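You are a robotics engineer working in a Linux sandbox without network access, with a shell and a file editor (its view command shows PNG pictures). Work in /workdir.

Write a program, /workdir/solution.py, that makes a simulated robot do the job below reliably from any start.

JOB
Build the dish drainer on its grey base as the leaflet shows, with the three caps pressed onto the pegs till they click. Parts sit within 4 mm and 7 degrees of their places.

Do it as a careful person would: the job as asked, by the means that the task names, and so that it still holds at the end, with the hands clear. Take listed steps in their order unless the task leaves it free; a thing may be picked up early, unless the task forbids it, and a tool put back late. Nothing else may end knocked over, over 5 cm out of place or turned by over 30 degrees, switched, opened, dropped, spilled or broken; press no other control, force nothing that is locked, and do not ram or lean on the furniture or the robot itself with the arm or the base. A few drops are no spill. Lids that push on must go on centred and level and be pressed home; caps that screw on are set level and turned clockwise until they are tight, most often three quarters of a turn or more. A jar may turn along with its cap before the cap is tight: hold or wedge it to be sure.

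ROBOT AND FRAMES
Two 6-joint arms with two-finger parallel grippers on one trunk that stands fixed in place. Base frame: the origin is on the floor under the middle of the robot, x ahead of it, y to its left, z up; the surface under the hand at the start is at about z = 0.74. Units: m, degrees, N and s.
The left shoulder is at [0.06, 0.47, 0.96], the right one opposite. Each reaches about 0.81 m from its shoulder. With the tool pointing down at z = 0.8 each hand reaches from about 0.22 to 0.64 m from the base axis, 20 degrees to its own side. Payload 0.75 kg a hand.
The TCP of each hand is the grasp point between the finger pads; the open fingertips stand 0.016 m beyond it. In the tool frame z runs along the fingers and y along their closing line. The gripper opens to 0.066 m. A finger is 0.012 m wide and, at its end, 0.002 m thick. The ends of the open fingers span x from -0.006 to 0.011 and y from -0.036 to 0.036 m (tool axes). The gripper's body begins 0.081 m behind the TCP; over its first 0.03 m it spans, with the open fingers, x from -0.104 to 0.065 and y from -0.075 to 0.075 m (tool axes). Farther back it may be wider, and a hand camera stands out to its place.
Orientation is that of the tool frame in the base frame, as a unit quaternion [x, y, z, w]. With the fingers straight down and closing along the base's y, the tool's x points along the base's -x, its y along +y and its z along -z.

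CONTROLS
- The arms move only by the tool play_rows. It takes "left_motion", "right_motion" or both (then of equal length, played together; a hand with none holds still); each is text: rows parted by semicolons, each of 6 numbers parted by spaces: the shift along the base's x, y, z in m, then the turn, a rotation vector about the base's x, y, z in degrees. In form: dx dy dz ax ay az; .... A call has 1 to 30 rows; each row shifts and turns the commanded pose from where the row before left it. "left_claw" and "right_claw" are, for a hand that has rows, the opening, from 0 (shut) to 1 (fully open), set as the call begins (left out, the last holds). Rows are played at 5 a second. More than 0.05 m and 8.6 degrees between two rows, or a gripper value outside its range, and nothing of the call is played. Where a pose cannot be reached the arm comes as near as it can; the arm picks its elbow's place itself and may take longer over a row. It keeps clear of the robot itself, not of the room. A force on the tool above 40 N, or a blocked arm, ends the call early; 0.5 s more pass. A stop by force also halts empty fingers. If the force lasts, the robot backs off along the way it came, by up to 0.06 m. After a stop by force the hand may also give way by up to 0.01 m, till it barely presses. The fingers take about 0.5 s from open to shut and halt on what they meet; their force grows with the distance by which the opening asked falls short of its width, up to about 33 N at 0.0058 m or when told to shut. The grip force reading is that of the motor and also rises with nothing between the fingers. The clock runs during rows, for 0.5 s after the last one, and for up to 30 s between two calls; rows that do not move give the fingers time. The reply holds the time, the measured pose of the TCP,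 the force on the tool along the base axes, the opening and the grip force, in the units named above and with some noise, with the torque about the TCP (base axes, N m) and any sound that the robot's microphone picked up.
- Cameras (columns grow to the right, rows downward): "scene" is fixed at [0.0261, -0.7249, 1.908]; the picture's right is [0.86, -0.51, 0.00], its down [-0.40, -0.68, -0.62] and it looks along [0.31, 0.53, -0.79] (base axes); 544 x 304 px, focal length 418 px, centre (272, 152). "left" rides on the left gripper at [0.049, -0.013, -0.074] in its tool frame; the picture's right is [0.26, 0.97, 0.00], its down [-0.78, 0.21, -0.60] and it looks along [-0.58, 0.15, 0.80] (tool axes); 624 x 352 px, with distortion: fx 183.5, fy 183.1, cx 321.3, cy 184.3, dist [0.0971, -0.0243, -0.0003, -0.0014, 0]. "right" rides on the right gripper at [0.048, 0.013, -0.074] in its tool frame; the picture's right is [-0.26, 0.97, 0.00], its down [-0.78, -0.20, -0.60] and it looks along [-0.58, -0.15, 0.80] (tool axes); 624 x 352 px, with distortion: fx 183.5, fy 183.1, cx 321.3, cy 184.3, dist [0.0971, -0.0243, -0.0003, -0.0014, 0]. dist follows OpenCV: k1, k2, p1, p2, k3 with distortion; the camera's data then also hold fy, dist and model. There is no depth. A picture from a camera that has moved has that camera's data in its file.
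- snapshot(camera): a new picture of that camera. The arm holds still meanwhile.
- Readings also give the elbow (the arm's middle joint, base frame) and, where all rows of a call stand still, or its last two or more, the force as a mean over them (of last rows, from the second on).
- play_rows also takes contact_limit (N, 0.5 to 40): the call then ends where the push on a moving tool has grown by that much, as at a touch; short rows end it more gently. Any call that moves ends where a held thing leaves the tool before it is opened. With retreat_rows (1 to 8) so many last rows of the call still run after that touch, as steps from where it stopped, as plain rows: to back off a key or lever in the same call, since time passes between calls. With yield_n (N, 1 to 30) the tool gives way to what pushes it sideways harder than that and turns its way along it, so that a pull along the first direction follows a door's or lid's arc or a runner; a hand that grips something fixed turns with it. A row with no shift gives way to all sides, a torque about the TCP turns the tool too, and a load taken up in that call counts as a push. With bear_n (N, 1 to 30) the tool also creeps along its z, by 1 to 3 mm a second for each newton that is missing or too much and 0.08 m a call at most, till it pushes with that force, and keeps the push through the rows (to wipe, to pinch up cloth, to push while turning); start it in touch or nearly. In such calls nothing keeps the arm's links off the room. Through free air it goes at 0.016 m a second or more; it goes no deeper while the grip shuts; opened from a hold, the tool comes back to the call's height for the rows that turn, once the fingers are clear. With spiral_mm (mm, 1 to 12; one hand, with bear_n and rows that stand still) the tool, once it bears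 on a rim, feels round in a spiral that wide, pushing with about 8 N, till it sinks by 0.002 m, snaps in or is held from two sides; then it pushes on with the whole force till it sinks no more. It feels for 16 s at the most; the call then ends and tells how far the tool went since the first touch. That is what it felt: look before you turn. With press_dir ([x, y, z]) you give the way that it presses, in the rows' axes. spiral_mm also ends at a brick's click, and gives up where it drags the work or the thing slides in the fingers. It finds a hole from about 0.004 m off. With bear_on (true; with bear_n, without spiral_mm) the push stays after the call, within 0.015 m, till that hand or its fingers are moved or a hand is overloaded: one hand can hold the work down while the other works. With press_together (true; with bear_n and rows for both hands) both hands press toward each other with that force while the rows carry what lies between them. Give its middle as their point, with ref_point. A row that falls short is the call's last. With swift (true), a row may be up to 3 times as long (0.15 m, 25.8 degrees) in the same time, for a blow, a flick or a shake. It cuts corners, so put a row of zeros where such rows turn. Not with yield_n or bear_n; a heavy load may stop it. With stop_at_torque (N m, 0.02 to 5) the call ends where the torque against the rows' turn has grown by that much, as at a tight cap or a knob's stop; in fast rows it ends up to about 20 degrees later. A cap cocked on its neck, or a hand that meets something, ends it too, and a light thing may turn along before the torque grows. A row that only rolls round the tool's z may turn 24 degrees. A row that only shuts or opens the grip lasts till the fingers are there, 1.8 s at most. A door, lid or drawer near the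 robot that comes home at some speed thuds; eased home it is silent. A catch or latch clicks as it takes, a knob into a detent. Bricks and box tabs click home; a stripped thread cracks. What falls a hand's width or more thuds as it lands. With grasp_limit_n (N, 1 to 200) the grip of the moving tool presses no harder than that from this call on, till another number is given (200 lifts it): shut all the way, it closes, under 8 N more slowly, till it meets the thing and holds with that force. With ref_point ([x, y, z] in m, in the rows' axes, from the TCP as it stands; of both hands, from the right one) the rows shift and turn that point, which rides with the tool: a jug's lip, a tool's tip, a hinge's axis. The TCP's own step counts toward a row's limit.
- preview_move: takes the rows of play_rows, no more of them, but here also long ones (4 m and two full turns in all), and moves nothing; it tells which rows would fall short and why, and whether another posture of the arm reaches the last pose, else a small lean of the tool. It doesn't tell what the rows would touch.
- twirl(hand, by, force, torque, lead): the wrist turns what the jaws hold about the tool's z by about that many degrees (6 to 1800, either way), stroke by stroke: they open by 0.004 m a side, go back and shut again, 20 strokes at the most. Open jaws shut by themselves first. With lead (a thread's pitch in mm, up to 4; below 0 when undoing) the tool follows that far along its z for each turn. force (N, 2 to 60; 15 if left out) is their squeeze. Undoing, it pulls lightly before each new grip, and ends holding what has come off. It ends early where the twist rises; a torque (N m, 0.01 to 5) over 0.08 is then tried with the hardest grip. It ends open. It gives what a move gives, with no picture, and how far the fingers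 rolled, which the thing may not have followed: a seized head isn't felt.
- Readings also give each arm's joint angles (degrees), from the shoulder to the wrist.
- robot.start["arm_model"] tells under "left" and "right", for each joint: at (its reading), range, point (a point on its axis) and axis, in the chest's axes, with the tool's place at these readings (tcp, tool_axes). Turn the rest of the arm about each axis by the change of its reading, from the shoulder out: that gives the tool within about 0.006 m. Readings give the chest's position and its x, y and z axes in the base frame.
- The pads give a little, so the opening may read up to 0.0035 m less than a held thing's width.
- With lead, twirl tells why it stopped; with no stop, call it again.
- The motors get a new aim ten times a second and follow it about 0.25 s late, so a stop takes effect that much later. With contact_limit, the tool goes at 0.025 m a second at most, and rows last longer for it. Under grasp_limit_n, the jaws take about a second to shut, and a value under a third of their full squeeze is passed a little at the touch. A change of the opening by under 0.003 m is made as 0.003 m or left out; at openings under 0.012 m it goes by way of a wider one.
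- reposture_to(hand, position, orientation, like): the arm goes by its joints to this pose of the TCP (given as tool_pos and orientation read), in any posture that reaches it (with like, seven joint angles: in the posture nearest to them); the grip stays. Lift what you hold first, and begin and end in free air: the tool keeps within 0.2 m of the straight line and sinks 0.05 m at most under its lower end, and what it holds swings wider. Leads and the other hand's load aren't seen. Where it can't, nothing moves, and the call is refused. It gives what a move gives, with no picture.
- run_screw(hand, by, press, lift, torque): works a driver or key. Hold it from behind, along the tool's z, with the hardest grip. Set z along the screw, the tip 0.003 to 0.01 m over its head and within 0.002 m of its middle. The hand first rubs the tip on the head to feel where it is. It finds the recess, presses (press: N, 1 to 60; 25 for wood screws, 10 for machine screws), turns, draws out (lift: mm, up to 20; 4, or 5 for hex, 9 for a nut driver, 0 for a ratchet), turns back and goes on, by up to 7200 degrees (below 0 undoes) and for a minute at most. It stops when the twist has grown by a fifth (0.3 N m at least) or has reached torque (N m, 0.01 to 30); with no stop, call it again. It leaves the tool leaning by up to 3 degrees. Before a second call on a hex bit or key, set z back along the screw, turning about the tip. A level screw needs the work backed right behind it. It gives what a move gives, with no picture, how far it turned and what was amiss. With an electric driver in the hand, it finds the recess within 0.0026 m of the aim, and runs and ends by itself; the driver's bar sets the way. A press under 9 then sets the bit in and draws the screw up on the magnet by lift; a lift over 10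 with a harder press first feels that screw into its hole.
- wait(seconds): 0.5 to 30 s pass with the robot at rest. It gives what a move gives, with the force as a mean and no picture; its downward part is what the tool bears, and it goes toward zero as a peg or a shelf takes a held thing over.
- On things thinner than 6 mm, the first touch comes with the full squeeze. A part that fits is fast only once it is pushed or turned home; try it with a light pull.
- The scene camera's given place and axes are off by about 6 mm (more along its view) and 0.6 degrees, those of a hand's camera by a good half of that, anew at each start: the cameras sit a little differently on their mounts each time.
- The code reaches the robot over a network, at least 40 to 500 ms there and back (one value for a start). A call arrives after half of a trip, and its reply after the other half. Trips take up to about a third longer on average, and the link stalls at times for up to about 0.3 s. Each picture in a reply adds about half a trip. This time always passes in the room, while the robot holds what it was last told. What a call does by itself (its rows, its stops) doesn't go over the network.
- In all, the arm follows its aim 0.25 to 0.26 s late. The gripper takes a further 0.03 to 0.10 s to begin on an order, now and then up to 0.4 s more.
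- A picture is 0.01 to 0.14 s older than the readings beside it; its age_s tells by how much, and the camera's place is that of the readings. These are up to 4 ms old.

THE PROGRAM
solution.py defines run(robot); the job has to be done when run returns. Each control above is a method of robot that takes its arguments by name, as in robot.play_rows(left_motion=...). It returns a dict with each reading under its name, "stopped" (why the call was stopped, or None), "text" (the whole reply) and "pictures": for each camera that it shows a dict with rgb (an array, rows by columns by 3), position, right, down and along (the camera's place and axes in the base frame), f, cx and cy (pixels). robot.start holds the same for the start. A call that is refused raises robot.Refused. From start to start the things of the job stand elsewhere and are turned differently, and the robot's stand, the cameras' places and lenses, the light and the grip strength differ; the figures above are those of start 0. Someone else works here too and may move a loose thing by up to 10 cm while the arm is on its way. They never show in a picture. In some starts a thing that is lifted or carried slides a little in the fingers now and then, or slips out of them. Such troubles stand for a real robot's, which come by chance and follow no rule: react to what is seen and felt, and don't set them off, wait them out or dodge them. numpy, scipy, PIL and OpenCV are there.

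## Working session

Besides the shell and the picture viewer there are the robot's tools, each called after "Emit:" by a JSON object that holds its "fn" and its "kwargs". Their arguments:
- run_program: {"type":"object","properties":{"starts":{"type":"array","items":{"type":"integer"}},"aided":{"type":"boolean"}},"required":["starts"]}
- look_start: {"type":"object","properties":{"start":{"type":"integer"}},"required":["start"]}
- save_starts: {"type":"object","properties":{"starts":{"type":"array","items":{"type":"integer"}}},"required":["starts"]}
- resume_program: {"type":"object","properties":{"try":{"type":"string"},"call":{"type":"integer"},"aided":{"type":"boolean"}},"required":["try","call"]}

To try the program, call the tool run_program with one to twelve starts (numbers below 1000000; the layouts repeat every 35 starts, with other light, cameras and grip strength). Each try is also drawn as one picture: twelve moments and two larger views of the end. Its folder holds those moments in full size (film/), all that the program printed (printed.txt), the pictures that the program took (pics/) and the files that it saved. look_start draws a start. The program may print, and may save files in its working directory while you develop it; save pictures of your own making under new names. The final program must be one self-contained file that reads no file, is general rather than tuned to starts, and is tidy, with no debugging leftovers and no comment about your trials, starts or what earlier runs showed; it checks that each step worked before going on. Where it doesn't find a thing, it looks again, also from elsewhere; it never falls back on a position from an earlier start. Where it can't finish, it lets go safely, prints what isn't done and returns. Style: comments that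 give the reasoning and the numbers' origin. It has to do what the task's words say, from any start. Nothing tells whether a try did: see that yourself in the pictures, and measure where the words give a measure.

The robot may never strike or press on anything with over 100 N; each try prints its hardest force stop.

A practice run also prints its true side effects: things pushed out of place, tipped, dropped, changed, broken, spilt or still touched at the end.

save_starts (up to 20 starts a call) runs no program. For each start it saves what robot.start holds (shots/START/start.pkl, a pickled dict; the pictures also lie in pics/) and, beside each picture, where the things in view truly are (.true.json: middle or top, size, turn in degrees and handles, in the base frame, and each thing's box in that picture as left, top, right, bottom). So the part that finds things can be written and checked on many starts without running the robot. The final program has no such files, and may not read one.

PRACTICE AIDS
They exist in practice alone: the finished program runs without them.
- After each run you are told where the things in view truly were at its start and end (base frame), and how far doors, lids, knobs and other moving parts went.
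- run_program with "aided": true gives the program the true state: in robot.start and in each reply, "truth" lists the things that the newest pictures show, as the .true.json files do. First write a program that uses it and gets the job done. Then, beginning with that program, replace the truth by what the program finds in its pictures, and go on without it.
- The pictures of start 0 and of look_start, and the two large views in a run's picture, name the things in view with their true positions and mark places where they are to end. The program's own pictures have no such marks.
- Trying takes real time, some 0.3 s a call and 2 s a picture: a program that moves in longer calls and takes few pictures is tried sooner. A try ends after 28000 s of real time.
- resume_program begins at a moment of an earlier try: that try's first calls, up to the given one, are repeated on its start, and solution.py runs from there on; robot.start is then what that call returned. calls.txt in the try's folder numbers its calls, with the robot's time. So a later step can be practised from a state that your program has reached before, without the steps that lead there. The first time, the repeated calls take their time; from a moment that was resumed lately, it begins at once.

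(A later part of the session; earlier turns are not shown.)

```bash
cd /workdir; cat src/i_plan.py
```

```text
# ----------------------------------------------------------------------------
# Planning: which hand takes a part how. Costs are squares of how far a hold
# is from an easy one, each in the measure at which it begins to matter.
# ----------------------------------------------------------------------------
class Kind:
    """How a sort of part is handled. 'turns' is in how many headings it looks alike, 'entry' how deep it goes
    into its seat, and 'care' how much more than a pick its seating needs an arm that is not stretched.
    A fallen part has a Kind of its own, with the poses in which it lies on the table ('rest') and topples ('brink')."""

    def __init__(self, name, width, turns, entry, care, span, grasps, rest=None, brink=None):
        self.name, self.shape, self.width, self.entry, self.care = name, SHAPES[name], width * MM, entry * MM, care
        self.rest, self.brink = rest, brink
        self.feet = np.array([(-span / 2, 0, 0), (span / 2, 0, 0)]) * MM
        self.turns = np.array([flat(0, 0, 2 * np.pi * i / turns) for i in range(turns)])
        self.grasps, self.cost = (np.array(column) for column in zip(*grasps))


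def bar_grasps(offsets, yaws=(0,)):
    """Across the bar with the tips 4 mm over its underside. Far off its middle its weight would turn it,
    and with much tilt the camera comes down on it.
    Right by the stand the hand has to lean sideways; the pads then roll the bar till it lies square in them."""
    square = [(pose(pointing(0, tilt), (x * MM, 0, 0.0228)), (x / 42) ** 2 + 0.4 * (tilt < 5) + 2 * (tilt > 35))
              for x in offsets for tilt in (-15, 0, 12, 22, 31, 39)]
    leaning = [(pose(pointing(0, 0, roll), (x * MM, 0, 0.012)) @ shift(0, 0, -0.0164), 20.0) for x in (-25, 0) for roll in (-20, 20)]
    return [(flat(0, 0, yaw * DEG) @ G, cost) for yaw in yaws for G, cost in square + leaning]


KINDS = {kind.name: kind for kind in (
    Kind("bearer", 20, 2, 9, 1, 190, bar_grasps((-55, -40, -20, 0, 20, 40))),
    Kind("hoop rail", 22, 2, 15, 1, 240, bar_grasps((-65, -45, -25, 0, 25, 45))),
    Kind("peg rail", 22, 1, 15, 1, 240, bar_grasps((-65, -45, -25, 0, 25, 45), (0, 180))),
    # The sleeve is round, so the hand may roll about it. Over 20 degrees of tilt, one foot is out of the picture.
    Kind("hoop", 13, 2, 17, 2, 76, [(pose(pointing(0, tilt, roll), (0, 0, 0.0925)), ((tilt - 12) / 25) ** 2 + 2.5 * (tilt > 20))
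                                for tilt in (-12, 0, 10, 16, 24, 32, 40) for roll in range(-36, 37, 9)]),
    # A low grip leaves the foot less lever against the pads; from a steep one the foot is hidden.
    Kind("peg", 14, 24, 17, 2, 0, [(pose(pointing(0, tilt), (0, 0, z * MM)), ((tilt - 28) / 15) ** 2 + (z - 66) / 50)
                                for tilt in (12, 20, 28, 35, 42, 49) for z in (66, 86)]),
    # A cap is lower than the fingertips are long, so it is taken by their last 13 mm.
    Kind("cap", 18, 24, 12, 1, 0, [(pose(pointing(0, tilt), (0, 0, 0.0085)) @ shift(-0.0034, 0, -0.011), ((tilt - 18) / 25) ** 2)
                                for tilt in (-28, -15, 0, 11, 20, 28, 36, 43)]
         + [(pose(pointing(0, tilt), (0, 0, 0.0115)) @ shift(-0.0005, 0, -0.0135), 8.0) for tilt in (43, 49, 54)]),
    Kind("cup", 54, 24, 15, 1, 0, [(pose(pointing(0, tilt), (0, 0, 0.076)), ((tilt - 12) / 30) ** 2)
                                for tilt in (-28, -15, 0, 12, 22, 31, 39)]))}


def by_the_tips(R, point, depth):
    """The grasp in which the middle of the fingers' ends is that far beyond the point."""
    return pose(R, point) @ shift(-0.0034, 0, depth - 0.0164)


def fallen_round(name, radius, height, depth):
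    """A hand that takes a lying part leaning by some 45 degrees, stands it up by leaning as much the other way.
    One that is upside down is first laid on its side. 'height' is where on its axis it is taken."""
    kind, rest = KINDS[name], shift(-height, 0, radius) @ pose(rot([0, 90 * DEG, 0]))
    grasps = [(by_the_tips(pointing(0, side * tilt), (0, 0, height), depth), 0.0)
              for side in (1, -1) for tilt in (20, 38, 45, 53, 62, 90, 127, 135, 142)]
    return Kind(name, kind.width / MM, 24, kind.entry / MM, 1, 0, grasps, rest)


def fallen_hoop():
    """The sleeve lies 6 mm over the table, so the hand may lean by 20 degrees at most to take it."""
    grasps = [(by_the_tips(pointing(0, 0, side * roll), (0, 0, 0.0915), depth * MM), (8 - depth) / 2)
              for side in (1, -1) for roll, depth in ((15, 8), (35, 8), (55, 5), (70, 2), (78, 3), (88, 4))]
    return Kind("hoop", 13, 2, 17, 1, 76, grasps, shift(0, 0.05, 0.003) @ pose(rot([88 * DEG, 0, 0])))


def fallen_bar(name, quarters):
    """A bar that has rolled by quarter turns cannot be set upright with a finger under it. It is taken by the last
    8 mm of the fingers, and set on an edge 5 degrees past its balance; any farther and the hand would touch the table."""
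    sizes, side = (SHAPES[name].boxes[0][1][1] * 2, 0.026 if name == "bearer" else 0.028), np.sign(quarters)
    wide, tall = sizes[::-1] if quarters % 2 else sizes

    def lying(quarters, tall):
        return shift(0, 0, tall / 2) @ pose(rot([quarters * np.pi / 2, 0, 0])) @ shift(0, 0, -sizes[1] / 2)

    grasps = [(inv(lying(quarters, tall)) @ by_the_tips(pointing(yaw, tilt), (x * MM, 0, tall), 0.008), (x / 40) ** 2)
              for yaw in (0, 180) for tilt in (0, 8, 20, 32) for x in (-30, 0, 30)]
    edge = shift(0, -side * tall / 2, 0)
    brink = edge @ pose(rot([side * (np.arctan(tall / wide) - 5 * DEG), 0, 0])) @ inv(edge) @ lying(quarters - side, wide)
    return Kind(name, wide / MM, 1, 0, 1, 0, grasps, lying(quarters, tall), shift(0, 0, -MM) @ brink)


FALLEN = {"peg": fallen_round("peg", 0.007, 0.07, 0.0025), "cap": fallen_round("cap", 0.009, 0.0088, 0.004),
          "cup": fallen_round("cup", 0.027, 0.058, 0.01), "hoop": fallen_hoop(),
          **{(name, quarters): fallen_bar(name, quarters) for name in ("bearer", "hoop rail", "peg rail") for quarters in (-2, -1, 1, 2)}}


def handling(name, X):
    """How a part in the pose X is handled."""
    if name in FALLEN:
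        return KINDS[name] if X[2, 2] > np.cos(25 * DEG) else FALLEN[name]
    return FALLEN.get((name, round(np.arctan2(X[2, 1], X[2, 2]) / (np.pi / 2))), KINDS[name])


# The leaflet's steps in their order, with the seats in the tray's frame: bearers on its floor, rails 15 mm deep
# in their notches, hoops and pegs down in their holes, caps 12 mm over the pegs' tips, the cup on its pin.
STEPS = (("bearer", [flat(x, 0, 90 * DEG, 0.006) for x in (-0.12, 0.12)]),
         ("hoop rail", [shift(0, y, 0.017) for y in (-0.076, 0)]),
         ("peg rail", [shift(0, 0.076, 0.017)]),
         ("hoop", [flat(0.048 * i, -0.038, 90 * DEG, 0.028) for i in range(-2, 3)]),
         ("peg", [shift(x, 0.076, 0.028) for x in (-0.096, -0.036, 0.024)]),
         ("cap", [shift(x, 0.076, 0.126) for x in (-0.096, -0.036, 0.024)]),
         ("cup", [shift(0.108, 0.076, 0.045)]))


# The room that the hand has to have. Where that leaves no way, it may brush a thing and go nearer its joints' ends.
USUAL, LENIENT = 0.0015, -0.002


def beyond(value, limit, measure):
    return (np.maximum(value - limit, 0) / measure) ** 2


def strain(arm, T, care=1.0, lenient=False):
    """The cost of tool poses; infinite out of reach, near a joint's end or near the straight wrist."""
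    _, shoulder, _, roll, bend, spin = np.moveaxis(arm.angles_for(T), -1, 0) / DEG
    wrist = wrist_of(arm.name, arm.nominal(T))
    reach = np.maximum(np.linalg.norm(wrist, axis=-1), np.linalg.norm(wrist + 0.025 * UP, axis=-1))
    lean = np.arccos(np.clip(-T[..., 2, 2], -1, 1)) / DEG
    cost = (care * (beyond(reach, 0.5, 0.045) + beyond(reach, REACH, 0.002)) + beyond(-reach, -0.3, 0.07) + beyond(shoulder, 65, 1)
            + beyond(-bend, -45, 15) + (roll / 50) ** 2 + beyond(np.abs(spin), 90, 40) + (lean / 32) ** 2 + beyond(lean, 60, 10))
    for failed in arm.failed:   # holds within some 5 cm and 25 degrees of one that has failed are shunned
        cost = cost + 8 * np.exp(-((((T - failed) * (1, 1, 1, 12)) / 0.6) ** 2).sum((-2, -1)))
    possible = ((reach < REACH + 0.008 + 0.004 * lenient) & (reach > 0.17) & (shoulder < 69 + lenient) & (bend > 18 - 9 * lenient)
                & (bend < 118 + 4 * lenient) & (np.abs(roll) < 80 + 6 * lenient) & (np.abs(spin) < 155 + 10 * lenient))
    return np.where(possible, cost, np.inf)


class Obstacles:
    """Bodies, given as shapes with their poses, together with the table and the robot's own stand."""

    def __init__(self, bodies):
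        self.bodies = [(shape, T) for shape, T in bodies]
        self.balls = np.vstack([np.c_[apply(T, shape.bulk[:, :3]), shape.bulk[:, 3]] for shape, T in self.bodies] or np.zeros((1, 4)))

    def clearance(self, poses, gap, load=None):
        """How near the hand comes to anything in these poses. 'load' is the hull of what it carries."""
        hulls = fingers(round(gap / MM)) + PALM + ([] if load is None else [load])
        planes, firsts = np.vstack([h.planes for h in hulls]), np.cumsum([0] + [len(h.planes) for h in hulls[:-1]])
        least, poses = 0.05, np.array(poses)
        for T in poses:
            balls = self.balls[np.linalg.norm(self.balls[:, :3] - T[:3, 3] + 0.06 * T[:3, 2], axis=1) < 0.22]
            if len(balls):
                outside = np.maximum.reduceat(apply(inv(T), balls[:, :3]) @ planes[:, :3].T + planes[:, 3], firsts, axis=1)
                least = min(least, (outside.min(1) - balls[:, 3]).min())
        # Corners against faces. Heights are known better than places, hence the 4 mm to their credit.
        corners = np.vstack([apply(T, np.vstack([h.corners for h in hulls])) for T in poses])
        least = min(least, corners[:, 2].min() - TABLE_Z + 0.004)
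        for shape, T in self.bodies:
            local = apply(inv(T), corners[corners[:, 2] < T[2, 3] + shape.high[2] + 0.04])
            for low, high, _ in shape.boxes if len(local) else ():
                least = min(least, np.maximum(low - local, local - high).max(1).min() + 0.004)
        # The robot keeps the whole box round the gripper off its stand, by these limits (from preview_move),
        # and each arm's foot is about 0.1 m in radius.
        x, y, z = np.vstack([corners] + [apply(T, PALM_BOX) for T in poses]).T
        feet = np.hypot(x - SHOULDER["left"][0], np.abs(y) - SHOULDER["left"][1])[:len(corners)]
        return min(least, np.maximum(x - 0.152, z - 0.88).min(), np.maximum(x - 0.175, z - 0.835).min(), feet.min() - 0.11)


def backed_off(arm, T, way):
    """The empty hand leaves a hold along its fingers for 25 mm, then upward."""
    return arm.pull_in(shift(0, 0, max(way - 0.025, 0)) @ T @ shift(0, 0, -min(way, 0.025)), 0.012 * (way < 0.03))


def load_hull(shape, in_tool):
    box = np.array(list(itertools.product(*zip(np.maximum(shape.low, (-1, -1, 0)), np.minimum(shape.high, (1, 1, 0.11))))))
    return Hull(apply(in_tool, box) / MM)


class Site:
    """A pose of a part, and the cost of holding it there by arm, turn and grasp. Room is checked on demand."""

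    def __init__(self, arms, kind, X, obstacles=None, seated=False, grasps=None, margin=USUAL):
        self.arms, self.kind, self.obstacles, self.margin = list(arms), kind, obstacles, margin
        self.grasps = kind.grasps if grasps is None else grasps
        self.holds = X @ kind.turns[:, None] @ self.grasps
        self.cost = np.array([strain(arm, self.holds, kind.care if seated else 1.0, margin == LENIENT) for arm in self.arms])
        self.checked = np.isinf(self.cost)

    def check(self, a, grasp):
        """Whether the cheapest turn for this arm and grasp has been checked; if not, it is now."""
        turn = self.cost[a, :, grasp].argmin()
        if self.checked[a, turn, grasp]:
            return True
        arm, T, kind = self.arms[a], self.holds[turn, grasp], self.kind
        room = self.obstacles.clearance([T], kind.width + 0.008)
        if room > self.margin:
            room = min(room, self.obstacles.clearance([backed_off(arm, T, way) for way in (0.012, 0.025, 0.05, 0.09)], kind.width + 0.008))
        if room > self.margin:
            lifted = [arm.pull_in(shift(0, 0, up) @ T, 0.01 * (up < 0.04)) for up in (0.012, 0.03, 0.055, 0.085, 0.12)]
            room = min(room, self.obstacles.clearance(lifted, kind.width))
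        if room > self.margin and np.linalg.norm(lifted[-1][:2, 3] - T[:2, 3]) > 0.003:
            room = min(room, self.obstacles.clearance(lifted[1:], kind.width, load_hull(kind.shape, inv(self.grasps[grasp]))) + 0.002)
        self.cost[a, turn, grasp] += beyond(-room, -0.008, 0.003) if room > self.margin else np.inf
        self.checked[a, turn, grasp] = True
        return False

    def best_hold(self):
        """Its cost and its turn."""
        while True:
            a, turn, grasp = np.unravel_index(self.cost.argmin(), self.cost.shape)
            if self.check(a, grasp):
                return self.cost[a, turn, grasp], self.kind.turns[turn]


def best_legs(start, end, relays=(), tolls=(), limit=np.inf, fewest=1):
    """The cheapest way to carry a part from site to site, in up to three legs by way of the relays. It is sought as if
    there were room everywhere, and anew whenever a hold on it turns out tight. Returns the cost and the legs,
    each as arm, grasp in the part's frame and number of the relay (None for the end)."""
    sites, kind = [*relays, start, end], start.kind
    cost = np.array([site.cost.min(1).ravel() for site in sites])
    grasping = np.tile(kind.cost, len(start.arms))
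    for _ in range(2500):
        held, laid = [cost[-2] + grasping], []
        for _ in range(2 * bool(relays)):
            laid.append((held[-1] + cost[:-2]).min(1) + tolls)
            held.append((laid[-1][:, None] + cost[:-2]).min(0) + grasping)
        totals = (np.array(held) + cost[-1]).min(1)
        last = fewest - 1 + totals[fewest - 1:].argmin()
        if totals[last] >= limit:
            break
        legs, to = [], -1
        for leg in range(last, -1, -1):
            hold = (held[leg] + cost[to]).argmin()
            source = (laid[leg - 1] + cost[:-2, hold]).argmin() if leg else -2
            legs.insert(0, (source, to, *divmod(hold, len(kind.cost))))
            to = source
        holds = sorted((i, a, grasp) for source, to, a, grasp in legs for i in (source, to))
        tight = next((i for i, a, grasp in holds if not sites[i].check(a, grasp)), None)
        if tight is None:
            return totals[last], [(start.arms[a], kind.turns[sites[source].cost[a, :, grasp].argmin()] @ kind.grasps[grasp],
                                   None if to < 0 else to) for source, to, a, grasp in legs]
        cost[tight] = sites[tight].cost.min(1).ravel()
    return np.inf, []
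```

```bash
cd /workdir; sed -n 1,330p src/m_job.py
```

```text
# ----------------------------------------------------------------------------
# The job
# ----------------------------------------------------------------------------
class Trouble(Exception):
    """A step did not work; the job goes on from what is known now."""


class Failed(Trouble):
    """A step did not work, and the hold may be to blame."""


class GiveUp(Exception):
    """There is nothing left to try."""


def absent(shown, fitting, pixels, coloured):
    """Whether a thing's edges and its colour together say that it is not there."""
    return (shown > 6 and fitting < 0.35 and coloured < 0.7 or shown > 20 and fitting < 0.2
            or pixels > 150 and coloured < 0.35 and (shown < 6 or fitting < 0.6))


def surely_absent(shown, fitting, pixels, coloured):
    """The same, but proof against glare and against a thing of which only a sliver shows."""
    return shown > 25 and fitting < 0.2 or pixels > 1500 and coloured < 0.3 and fitting < 0.6


def between_fingers(arm, body):
    """The pads give by up to 3.5 mm."""
    return -0.0055 < arm.gap - body.handling.width < 0.004


class Job:
    def __init__(self, robot):
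        self.scene = Scene()
        self.arms = self.scene.hands = {name: Arm(self.scene, name, robot) for name in HANDS}
        self.load = dict.fromkeys(self.arms.values())
        self.sweeps, self.tray_set = 0, False

    # ---- getting about ----
    def travel(self, arm, T, margin=0.022):
        for other in self.arms.values():
            if other is not arm:
                self.park(other)
        self.fly(arm, T, margin)

    def fly(self, arm, T, margin=0.022):
        """Up, across at the lowest height that clears everything, and down."""
        A, body = arm.tool_at(arm.q), self.load[arm]
        obstacles = self.scene.obstacles(body)
        hull = None if body is None else load_hull(body.shape, body.T)
        gap = arm.claw * FULL_GAP if body is None else arm.gap
        # Tall things that are lost are most likely still standing near by.
        lowest = max(min(A[2, 3], T[2, 3]), 0.9 if self.scene.missing() else 0)
        for z in np.arange(lowest, max(lowest + 0.001, 1.09), 0.015):
            top = [arm.pull_in(shift(0, 0, max(z - P[2, 3], 0)) @ P) for P in (A, T)]
            path = arm.across(*top)
            if obstacles.clearance(top[:1] + path, gap, hull) > margin:
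                break
        if z > A[2, 3] + 0.002:
            arm.climb(A, z)
        arm.through(path)
        if z > T[2, 3] + 0.002:
            arm.climb(T, T[2, 3], z)

    def park(self, arm):
        T = pose(pointing(), SHOULDER[arm.name] * (1, 1.1, 1) + (0.2, 0, 0.07))
        if arm.miss(T) > 0.05:
            self.fly(arm, T, 0.04)

    def view(self, arm, target, yaw, distance=0.36):
        """Takes a picture with the target 8 degrees ahead of the fingers' line, the middle of what they leave free."""
        target = np.array([target[0], target[1], TABLE_Z])
        outward = unit((target - SHOULDER[arm.name]) * (1, 1, 0))
        for lean in sorted(range(-24, 41, 4), key=lambda lean: abs(lean - 1)):
            R = rot(np.cross(outward, UP) * lean * DEG) @ pointing(yaw)
            T = pose(R, target - R @ (arm.camera.T[:3, 3] + distance * unit(np.array([-0.15, 0, 1]))))
            if np.isfinite(strain(arm, T)):
                break
        else:
            T = arm.pull_in(pose(rot(np.cross(outward, UP) * 25 * DEG) @ pointing(yaw), target - 0.12 * outward + 0.27 * UP))
        body = self.load[arm]
        hull = None if body is None else load_hull(body.shape, body.T)
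        obstacles = self.scene.obstacles(body)
        for _ in range(8):
            if obstacles.clearance([T], arm.gap, hull) > 0.03:
                break
            T = arm.pull_in(shift(0, 0, 0.015) @ T)
        self.travel(arm, T, 0.03)
        return arm.look()

    # ---- seeing ----
    def sweep(self):
        """Sideways views each cover a strip across the table, forward ones a strip along it.
        Each further sweep looks from other places."""
        scene, pictures = self.scene, []
        middle = scene.tray.T[:2, 3] if scene.tray.T[0, 3] else np.array([0.47, 0.05])
        off = 0.06 * np.sqrt(self.sweeps) * heading(2.4 * self.sweeps + 0.8)[:2]
        self.sweeps += 1
        for arm, side in zip(self.arms.values(), (1, -1)):
            if self.load[arm] is None and any(self.load.values()):
                continue
            for ahead, aside, yaw in ((0, 0, -80), (0, 0.05, -25), (-0.15, 0.14, -10), (0, 0.29, -80), (0, 0.52, -70), (0.03, 0.38, 0)):
                pictures.append(self.view(arm, middle + off + (ahead, side * aside), side * yaw))
                if len(pictures) == 1 and scene.tray not in scene.bodies:
                    score, T = find(scene, pictures, "tray", AREA, allowed=BETWEEN_ARMS, count=1)[0]
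                    middle = T[:2, 3] if score > 0.6 else middle
        return pictures

    def survey(self):
        """Finds the parts and the arms' errors together."""
        scene, pictures = self.scene, []
        for arm in self.arms.values():
            self.park(arm)
        fresh = scene.save()
        for _ in range(3):
            pictures = pictures[-12:] + self.sweep()
            scene.restore(fresh)
            for arm in self.arms.values():
                share = scene.fit_mount(arm, [picture for picture in pictures if picture.hand is arm])
                log("mount %.2f" % share)  #dev
            for picture in pictures:
                scene.pose_hands(picture)
                scene.prepare(picture)
            before = scene.save()
            align(scene, pictures, Plane((0.15, -0.7), (0.8, 0.8), 0.007))
            scene.find_parts(pictures, None)
            scene.refit(pictures, before, scene.prior)
            if not scene.missing():
                scene.bound_table(pictures)
                for cap in scene.parts["cap"]:
                    if cap.quality < SURE:
                        scene.lose(cap)
                return
        raise GiveUp("not found: " + ", ".join(body.kind for body in scene.missing()))

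    def take_in(self, picture, body=None):
        """Fits what is near, but for things that are not where they were. Returns what shows of each."""
        scene = self.scene
        scene.pose_hands(picture)
        eye = picture.hand.camera.place()
        near = [one for one in scene.bodies if np.linalg.norm(one.place() - eye) < eye[2] - TABLE_Z + 0.17 + 0.7 * one.shape.high.max()]
        saved = scene.save()
        fits = scene.fit([picture], near, scan=True)
        for carrier in (scene.tray, scene.holder):
            # One that was pushed takes all along that is in it.
            group = [one for one in near if carrier in one.chain()]
            shown, fitting = np.array([(0, 0)] + [fits[one] for one in group]).T
            if shown.sum() > 30 and shown @ fitting < 0.55 * shown.sum():
                usual = scene.save()
                scene.restore(saved)
                scene.loosen(carrier, level(8, 3))
                loose, wide = scene.save(), scene.fit([picture], near, scan=True)
                log("   CARRIER", carrier.kind, "%.0f of %.0f -> %.0f" % (shown @ fitting, shown.sum(), sum(np.prod(wide[one]) for one in group)), (untwist(inv(usual[0][carrier][0]) @ carrier.T) * U).round(1))  #dev
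                if sum(np.prod(wide[one]) for one in group) > max(shown @ fitting + 0.25 * shown.sum(), 0.6 * shown.sum()):
                    saved, fits = loose, wide
                else:
                    scene.restore(usual)
        colours = scene.support(picture)
        odd = [one for one in near if absent(*fits[one], *colours[one])]
        note_view(self, picture.hand, picture, saved, fits, colours, odd, [body] if body else [])  #dev
        if odd:
            scene.restore(saved)
            fits.update(scene.fit([picture], [one for one in near if one not in odd], scan=True))
        for one in near:
            if colours[one][0] > 150:
                one.doubts = (one.doubts + 1) * (one in odd)
        for one in near:
            if one not in odd and np.prod(fits[one]) > 15:
                for carrier in scene.under(one):
                    carrier.doubts = 0
        return {one: (*fits.get(one, (0, 0)), *colours[one]) for one in scene.bodies}

    def see(self, arm, body, *needed):
        """Takes a picture. The body is also tried farther from where it was: it may have slid in the fingers.
        It and the other needed things have to be there. Returns the picture."""
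        scene, picture = self.scene, arm.look()
        seen, held = self.take_in(picture, body), body is self.load[arm]
        for measure in (6, 18) if held else (1,):
            saved, before = scene.save(), body.world()
            if held:
                self.slacken(body, measure)
            else:
                scene.loosen(body, level(8, 5) if abs(before[2, 3] - TABLE_Z) < 0.002 else sigma(3, 3, 4, 4, 4, 3))
            wide = scene.fit([picture], [body], scan=True)[body]
            if np.prod(wide) > 1.05 * np.prod(seen[body][:2]) + 3:
                log("   WIDE", np.round(wide, 2), (untwist(inv(saved[0][body][0]) @ body.T) * U).round(1))  #dev
                # So large a shift may be larger still, along a bar, or the fit may have taken the neighbour.
                moved = not held and np.linalg.norm(body.place() - before[:3, 3]) > 0.007
                seen[body] = (99, 0, 999, 0) if moved else (*wide, *scene.support(picture)[body])
            else:
                scene.restore(saved)
            if not absent(*seen[body]):
                break
        for one in (*needed, body):
            if (absent if one is body else surely_absent)(*seen[one]):
                if one is not self.load[arm]:
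                    scene.lose(one)
                raise Trouble("the %s is not where it was" % one.kind)
        body.doubts = 0
        return picture

    def search(self):
        """Looks for what is missing: from close by where it was or seems to be, else over the whole table."""
        scene, visited, sweeps = self.scene, [], self.sweeps
        for body in scene.bodies:
            if body.doubts > 2 and body in scene.bodies and body not in self.load.values():
                scene.lose(body)
        while lost := [body for body in scene.missing() if body.parent is None]:
            places = [body.place() for body in lost if all(np.linalg.norm((body.place() - place)[:2]) > 0.04 for place in visited)]
            close = bool(places) and len(visited) < 3 * (1 + self.sweeps - sweeps)
            if not close and self.sweeps > sweeps + 2:
                raise GiveUp("not found: " + ", ".join(body.kind for body in lost))
            log("SEARCH", "close" if close else "wide", *[(body.kind, body.place().round(3)) for body in lost])  #dev
            visited += places[:close]
            pictures = self.look_round(places[0]) if close else self.sweep()
            for picture in pictures:
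                self.take_in(picture)
            checkpoint(self, "search")  #dev
            for body in scene.find_parts(pictures, places[:close]):
                scene.settle(body)
                log("  found", body.kind, body.place().round(3), scene.spot_of(body) is not None, "up %.2f" % body.world()[2, 2])  #dev

    def look_round(self, place, distance=0.29):
        """Four views from different sides, by the nearer hand or by the one that is at work."""
        arm = min(self.arms.values(), key=lambda arm: np.linalg.norm(place - SHOULDER[arm.name]) - (self.load[arm] is not None))
        azimuth = np.arctan2(*(place - SHOULDER[arm.name])[1::-1])
        return [self.view(arm, place + 0.05 * heading(azimuth + (aside * DEG)), azimuth / DEG + yaw, distance)
                for aside, yaw in ((180, 0), (-90, 55), (0, 0), (90, -55))]

    # ---- handling ----
    def opening(self, arm, body, hold):
        """As wide as the neighbours allow, up to 12 mm a side."""
        obstacles, width = self.scene.obstacles(body), body.handling.width
        poses = [backed_off(arm, hold, way) for way in (0, 0.012, 0.025, 0.05)]
        gaps = np.minimum(width + np.array([0.024, 0.018, 0.013, 0.008]), FULL_GAP)
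        return max(gaps, key=lambda gap: min(obstacles.clearance(poses, gap), (gap - width) / 2))

    def approach(self, arm, body, G):
        for way in (0.06, 0.022, 0.0):
            arm.hold = body.world() @ G
            if np.isinf(strain(arm, arm.hold, lenient=True)):
                raise Trouble("the %s is out of reach" % body.kind)
            T = backed_off(arm, body.world() @ G, way)
            if way > 0.05:
                self.travel(arm, T)
            else:
                arm.settle(T, 1.5 * MM)
            self.see(arm, body, *body.chain()[1:])
        if arm.miss(body.world() @ G) > 1.0 * MM:
            arm.settle(body.world() @ G, 1.0 * MM)
        if arm.miss(body.world() @ G) > 7 * MM:
            raise Failed("the hand does not get to the " + body.kind)

    def pick(self, arm, body, G):
        scene = self.scene
        log("PICK", arm.name, body.kind, body.place().round(3), describe(arm, body.world() @ G))  #dev
        arm.claw = self.opening(arm, body, body.world() @ G) / FULL_GAP
        self.approach(arm, body, G)
        claw = arm.claw
        arm.grip(0)
        log("  shut", arm.gap, (untwist(inv(arm.tool.T) @ body.world() @ G) * U).round(1))  #dev
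        if not between_fingers(arm, body):
            arm.grip(claw * FULL_GAP)
            scene.lose(body)
            raise Failed("the %s is not between the fingers" % body.kind)
        # The pads centre the part and square it up, but for a hoop's roll about its sleeve.
        T = twist(untwist(inv(arm.tool.T) @ body.world() @ G) * (1, 0, 1, body.kind == "hoop", 1, 0)) @ inv(G)
        if body.shape.boxes and body.handling.rest is None:
            turn = rot(np.cross(T[:3, 1], (0, np.sign(T[1, 1]), 0)))
            T = pose(turn @ T[:3, :3], T[:3, 3] * (1, 0, 1))
        scene.vacate(body)
        scene.put(body, T, sigma(0.5, 0.25, 0.5, 0.35, 0.3, 0.35), arm.tool, inv(T))
        self.slacken(body)
        self.load[arm] = body
        self.disturb(arm)
        A = arm.tool.T
        arm.through([shift(0, 0, up) @ A for up in np.linspace(0.004, 0.028, 7)])
        self.see_held(arm)

    def see_held(self, arm, *needed):
        if not between_fingers(arm, self.load[arm]):
            raise Trouble("the %s has slipped out" % self.load[arm].kind)
        return self.see(arm, self.load[arm], *needed)

    def disturb(self, arm):
        """Whatever stands near the fingers may have been nudged."""
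        for body in self.scene.bodies:
            if body.parent is None and distance_to(body.shape, body.T, arm.tool.place()) < 0.04:
                self.scene.loosen(body, sigma(0.4, 0.4, 0, 0, 0, 0.15))

    def slacken(self, body, measure=1.0):
        """A held part may have turned or slid between the pads."""
        roll = 1.0 if body.kind in ("hoop", "cap") else 0.2
        pitch = 0.6 if body.kind in ("hoop", "peg") and measure <= 1 else 1.5     # these hang from their grip
        self.scene.loosen(body, sigma(0.5, 0.15, 0.5, roll, pitch, 0.2) * measure, axes=inv(body.T))

    def show(self, arm, body, picture, hover):
        """Steel mirrors wood, and pine is lost before pine: holds the part before a plain ground near by."""
        scene, feet = self.scene, KINDS[body.kind].feet
        if scene.doubt(body, feet) < 0.5 * MM:
            return False
        obstacles, hull = scene.obstacles(body), load_hull(body.shape, body.T)
        ways = np.array([(*(radius * heading(angle))[:2], up) for radius, up in ((0.022, 0), (0.04, 0.01), (0.07, 0.03), (0.12, 0.09))
                         for angle in np.arange(10) * 36 * DEG])
        options = [(scene.doubt(body, feet, scene.foresee(picture, body, T)) + np.linalg.norm(way) / 700, T)
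                   for way in ways for T in [shift(*way) @ hover]
                   if np.isfinite(strain(arm, T)) and obstacles.clearance([T], arm.gap, hull) > 0.008]
        shown = False
        for expected, T in sorted(options, key=lambda option: option[0])[:2]:
            if scene.doubt(body, feet) > max(0.5 * MM, 1.2 * expected):
                self.fly(arm, T, 0.008)
                self.see_held(arm)
                log("  show", (T - hover)[:3, 3].round(3), "%.2f %.2f" % (expected / MM, scene.doubt(body, feet) / MM))  #dev
                shown = True
        return shown

    def place(self, arm, body, spot):
        scene, kind = self.scene, spot.kind
        turn, dither = self.best_turn(arm, body, spot), np.eye(4)
        needed = [one for one in [spot.parent] + [seat.body for seat in spot.supports] if one is not None]

        def aim(height):
            return arm.pull_in(shift(0, 0, height) @ spot.goal() @ dither @ turn @ inv(body.T), 0.012)

        def error():
            """The part's origin from its goal, in the base frame."""
            return body.place() - spot.goal()[:3, 3]
```

```bash
cd /workdir; sed -n 330,620p src/m_job.py; cat src/z_run.py
```

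```text
        def wide_of_aim():
            """How far the worse foot is from over its place."""
            return np.linalg.norm((apply(body.world(), kind.feet) - apply(spot.goal() @ dither @ turn, kind.feet))[:, :2], axis=1).max()

        log("PLACE", arm.name, body.kind, spot.goal()[:3, 3].round(3), describe(arm, aim(0)))  #dev
        arm.hold = aim(0)
        self.travel(arm, arm.pull_in(aim(spot.entry + 0.03)))
        for attempt in range(9):
            self.slacken(body, 0.5 if attempt == 0 else 1.0)
            picture = self.see_held(arm, *needed)
            for _ in range(2):
                if spot.entry and self.show(arm, body, picture, aim(spot.entry + 0.02)):
                    self.fly(arm, aim(spot.entry + 0.022), 0.008)
                arm.line(aim(spot.entry + 0.013))
                doubt = scene.doubt(body, kind.feet)
                self.see_held(arm, *needed)
                if scene.doubt(body, kind.feet) <= doubt:
                    break
            if not spot.entry:
                break
            # After three misses the aim itself may be off, so the tries wander outward on a sunflower's spiral.
            wander = np.sqrt(max(attempt - 2, 0))
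            dither = flat(*0.7 * MM * wander * heading(2.4 * attempt)[:2], 0.5 * DEG * wander * (-1) ** attempt * (body.kind == "hoop"))
            for again in range(4):
                if again:
                    arm.line(aim(spot.entry + 0.012))
                for height in (0.007, 0.003):
                    arm.line(aim(spot.entry + height))
                if wide_of_aim() < (0.9 + 0.25 * again) * MM:
                    break
            e0 = error(), wide_of_aim() / MM, again  #dev
            inside = False
            for depth in (0.004, 0.010):
                arm.line(aim(max(spot.entry - depth, -0.001)), 0.002, learn=False)
                log("  plunge", (e0[0] / MM).round(1), "%.1f %d" % e0[1:], (error() / MM).round(1), "F", arm.force, "sd", relative_spread(scene, arm, body, spot), arm.heard)  #dev
                inside = error()[2] < spot.entry - 0.55 * depth
                if not inside or body.kind == "cap":
                    break
            dither = np.eye(4)
            if inside and self.push_home(arm, body, spot, aim, error):
                break
            for one in needed:
                scene.loosen(one, sigma(0.7, 0.7, 0, 0, 0, 0.1))
            A = arm.tool.T
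            arm.line(shift(0, 0, spot.entry + 0.008 - error()[2]) @ A, 0.004, learn=False)
            arm.line(aim(spot.entry + 0.025))
        else:
            raise Failed("the %s does not go in" % body.kind)
        if not spot.entry:
            self.lower(arm, aim, error)
        self.release(arm, body, spot)

    def lower(self, arm, aim, error):
        for over in (0.001, 0.003, 0.005):
            arm.line(aim(-over), 0.003, learn=False)
            log("  down", (error() / MM).round(1), "F", arm.force)  #dev
            if error()[2] < 0.8 * MM:
                break

    def push_home(self, arm, body, spot, aim, error):
        """The hand also goes down where the part stands on the rim and slides in the fingers, so this is looked at."""
        if body.kind == "cap":
            return self.press(arm, aim, error)
        for rocking in ((), (2, -2), (4, -4)) if "rail" in body.kind else ((),):
            # A rail's notches are 0.8 mm wider than the bearers, which have more play than that in their pockets.
            # Where a notch stands on one, moving the rail to and fro draws that bearer under it.
            for way in rocking:
                arm.line(shift(*way * MM * spot.goal()[:3, 0]) @ aim(error()[2] - 0.005), 0.001, learn=False)
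                log("  rock", way, (error() / MM).round(1), "F", arm.force)  #dev
                if error()[2] < 1.5 * MM:
                    break
            self.lower(arm, aim, error)
            self.slacken(body)
            self.see_held(arm)
            height = apply(body.world(), spot.kind.feet)[:, 2].max() - spot.goal()[2, 3]
            log("  home", (error() / MM).round(1), "%.1f" % (height / MM))  #dev
            if not 3.5 * MM < height < 9 * MM:
                break
        return height < (3.5 if "rail" in body.kind else 5) * MM

    def best_turn(self, arm, body, spot):
        """The part may lie otherwise in the fingers than was planned."""
        cost, turn = Site([arm], spot.kind, spot.goal(), self.scene.obstacles(body), True, inv(body.T)[None], LENIENT).best_hold()
        if np.isinf(cost):
            raise Trouble("no room to set the %s as it is held" % body.kind)
        return turn

    def press(self, arm, aim, error):
        """A push bends the soft arm outward unless each joint is given its share of it beforehand."""
        off = np.zeros(3)
        for force in range(4, 37, 3):
            off[:2] -= 0.4 * error()[:2]
            T = shift(*off) @ aim(error()[2] - 1.5 * MM)
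            arm.follow([arm.angles_for(T, arm.q)], 1, False, np.array([0, 0, -force, 0, 0, 0]))
            log("  press", force, (error() / MM).round(1), "F", arm.force, arm.heard)  #dev
            if "snap" in arm.heard:
                break
        clicked = "snap" in arm.heard
        arm.line(shift(0, 0, 0.001) @ arm.tool.T, learn=False)
        return clicked

    def release(self, arm, body, spot):
        scene = self.scene
        arm.line(arm.tool.T, learn=False)
        hold = arm.tool.T
        arm.grip(self.opening(arm, body, hold))
        self.load[arm] = None
        goal = spot.goal()
        scene.put(body, goal if spot.parent is None else inv(spot.parent.world()) @ goal, sigma(1.2, 1.2, 1.5, 1, 1, 1), spot.parent)
        self.disturb(arm)
        fallen = body.handling.rest is not None
        arm.through([backed_off(arm, hold, way) for way in (0.006, 0.014, 0.025, 0.04, 0.06, 0.08)[:6 if fallen else 4]])
        if fallen and not spot.entry:   # it may topple or roll, or have been mistaken end for end
            arm.hold = None
            return scene.lose(body)
        self.see(arm, body)
        log("  END", (untwist(inv(spot.goal()) @ body.world()) * U).round(1))  #dev
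        scene.settle(body)
        if spot.entry and spot.body is not body:
            raise Failed("the %s is not home" % body.kind)
        arm.hold = None

    def carry(self, body, legs):
        for arm, G, spot in legs:
            self.pick(arm, body, G)
            self.place(arm, body, spot)

    def tow(self, way):
        scene, tray = self.scene, self.scene.tray
        _, arm, G = best_tow(scene, way)
        if arm is None:
            return
        log("TOW", arm.name, way.round(3), describe(arm, tray.T @ G))  #dev
        arm.claw = 0.018 / FULL_GAP
        self.approach(arm, tray, G)
        arm.grip(0)
        if not 0.001 < arm.gap < 0.006:
            raise Failed("the tray's rim is not between the fingers")
        A = arm.tool.T
        try:
            for _ in range(2):
                arm.line(shift(*way) @ A, 0.008, learn=False)
        finally:
            scene.put(tray, shift(*(arm.tool.T - A)[:2, 3]) @ tray.T, level(3, 3), axes=flat(*G[:2, 3], 0))
        hold = arm.tool.T
        arm.grip(0.018)
        arm.hold = None
        arm.through([backed_off(arm, hold, up) for up in (0.01, 0.025, 0.05, 0.08)])
        self.see(arm, tray)
        for picture in self.look_round(tray.place(), 0.22):
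            self.take_in(picture)
        log("  tray at", tray.T[:2, 3].round(3), yaw_of(tray.T) / DEG)  #dev

    # ---- the steps ----
    def set_tray(self):
        scene = self.scene
        way, turn = plan_tray(scene)
        if turn:
            scene.turn_round(scene.tray)
        for body in to_put_aside(scene, way):
            _, leg = best_aside(scene, body, way)
            if leg is None:
                raise GiveUp("no room to put the %s aside" % body.kind)
            self.carry(body, [leg])
        if way.any():
            self.tow(way)
        self.tray_set = True

    def tidy(self):
        """Finds what is missing and stands up what has fallen over, as far as there is room for that now."""
        for _ in range(10):
            self.search()
            fallen = [body for body in self.scene.bodies if body.handling and body.handling.rest is not None]
            plan = next(((body, legs) for margin in (USUAL, LENIENT) for body in fallen
                         if (legs := righting(self.scene, body, margin))), None)
            if plan is None:
                return
            checkpoint(self, "fallen")  #dev
            self.carry(plan[0], plan[1][:1])
        raise GiveUp("the %s keeps falling over" % plan[0].kind)

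    def build(self):
        while to_do := self.scene.unfilled():
            checkpoint(self, to_do[0])  #dev
            cost, body, legs = next_route(self.scene, to_do[0])
            log("route %s %.1f" % (to_do[0], cost))  #dev
            if not legs:
                raise GiveUp("no way to the seat of a " + to_do[0])
            self.carry(body, legs)
            self.tidy()

    def inspect(self):
        """Each part has to show in its seat, in views from both sides."""
        scene = self.scene
        seated = [seat.body for seats in scene.seats.values() for seat in seats]
        views = [self.take_in(self.view(arm, scene.tray.place(), yaw, 0.33))
                 for arm, yaws in zip(self.arms.values(), ((-20, -80), (20, 80))) for yaw in yaws]
        for body in seated:
            pixels, coloured = np.array([view[body][2:] for view in views]).T
            if pixels.sum() > 60 and pixels @ coloured < 0.5 * pixels.sum():
                scene.lose(body)
        if scene.missing():
            raise Trouble("not in its seat: " + ", ".join(body.kind for body in scene.missing()))

    def withdraw(self, arm):
        """Takes a hand that is down among the parts 4 cm back; an empty one opens first."""
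        A, empty = arm.tool.T, self.load[arm] is None
        if A[2, 3] < 0.92:
            if empty and arm.claw == 0:
                arm.grip(arm.gap + 0.008)
            arm.through([backed_off(arm, A, way) if empty else arm.pull_in(shift(0, 0, way) @ A) for way in (0.006, 0.014, 0.025, 0.04)])

    def recover(self):
        """Frees the hands, finds what is missing and puts down what is still held."""
        for arm, body in self.load.items():
            if body is not None and not between_fingers(arm, body):
                self.scene.lose(body)
                self.load[arm] = None
            self.withdraw(arm)
        self.search()
        for arm, body in self.load.items():
            if body is not None:
                spot = best_stop(self.scene, arm, body)
                if spot is None:
                    raise GiveUp("no place for the " + body.kind)
                self.place(arm, body, spot)

    def work(self):
        if self.scene.table is None:
            self.survey()
            checkpoint(self, "survey")  #dev
        self.tidy()
        if not self.tray_set:
            self.set_tray()
        self.build()
        self.inspect()

    def persist(self):
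        """Goes on from each trouble with what is known then."""
        for troubles in range(30):
            try:
                if troubles:
                    self.recover()
                return self.work()
            except (Trouble, Stopped) as trouble:
                print("Trouble:", trouble)
                log("TROUBLE", trouble)  #dev
                for arm in self.arms.values():
                    if arm.hold is not None and isinstance(trouble, (Failed, Stopped)):
                        arm.failed.append(arm.hold)
                    arm.hold = None
                checkpoint(self, "trouble")  #dev
        raise GiveUp("too many troubles")

    def let_go(self, arm):
        """Lowers what is still held onto whatever is under it, and opens the fingers."""
        body = self.load[arm]
        if body is not None and between_fingers(arm, body):
            obstacles, hull, T = self.scene.obstacles(body), load_hull(body.shape, body.T), arm.tool.T
            while obstacles.clearance([T], arm.gap, hull) > 0.005:
                T = shift(0, 0, -0.002) @ T
            with contextlib.suppress(Stopped):
                arm.line(T, 0.01, learn=False)
        self.load[arm] = None
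        self.withdraw(arm)

    def run(self):
        try:
            self.persist()
            print("The drainer is built.")
        except GiveUp as reason:
            log("GIVEUP", reason)  #dev
            print("Giving up: %s. Not in place: %s." % (reason, ", ".join(self.scene.unfilled()) or "nothing that is known"))
        for step in (self.let_go, self.park):
            for arm in self.arms.values():
                with contextlib.suppress(Stopped):
                    step(arm)

    def resume(self):  #dev
        if getattr(self, "mark", "") in ("trouble", "search"):  #dev
            try: self.recover()  #dev
            except (Trouble, Stopped) as trouble:  #dev
                log("TROUBLE", trouble); self.recover()  #dev
        self.run()  #dev


def run(robot):
    Job(robot).run()
```

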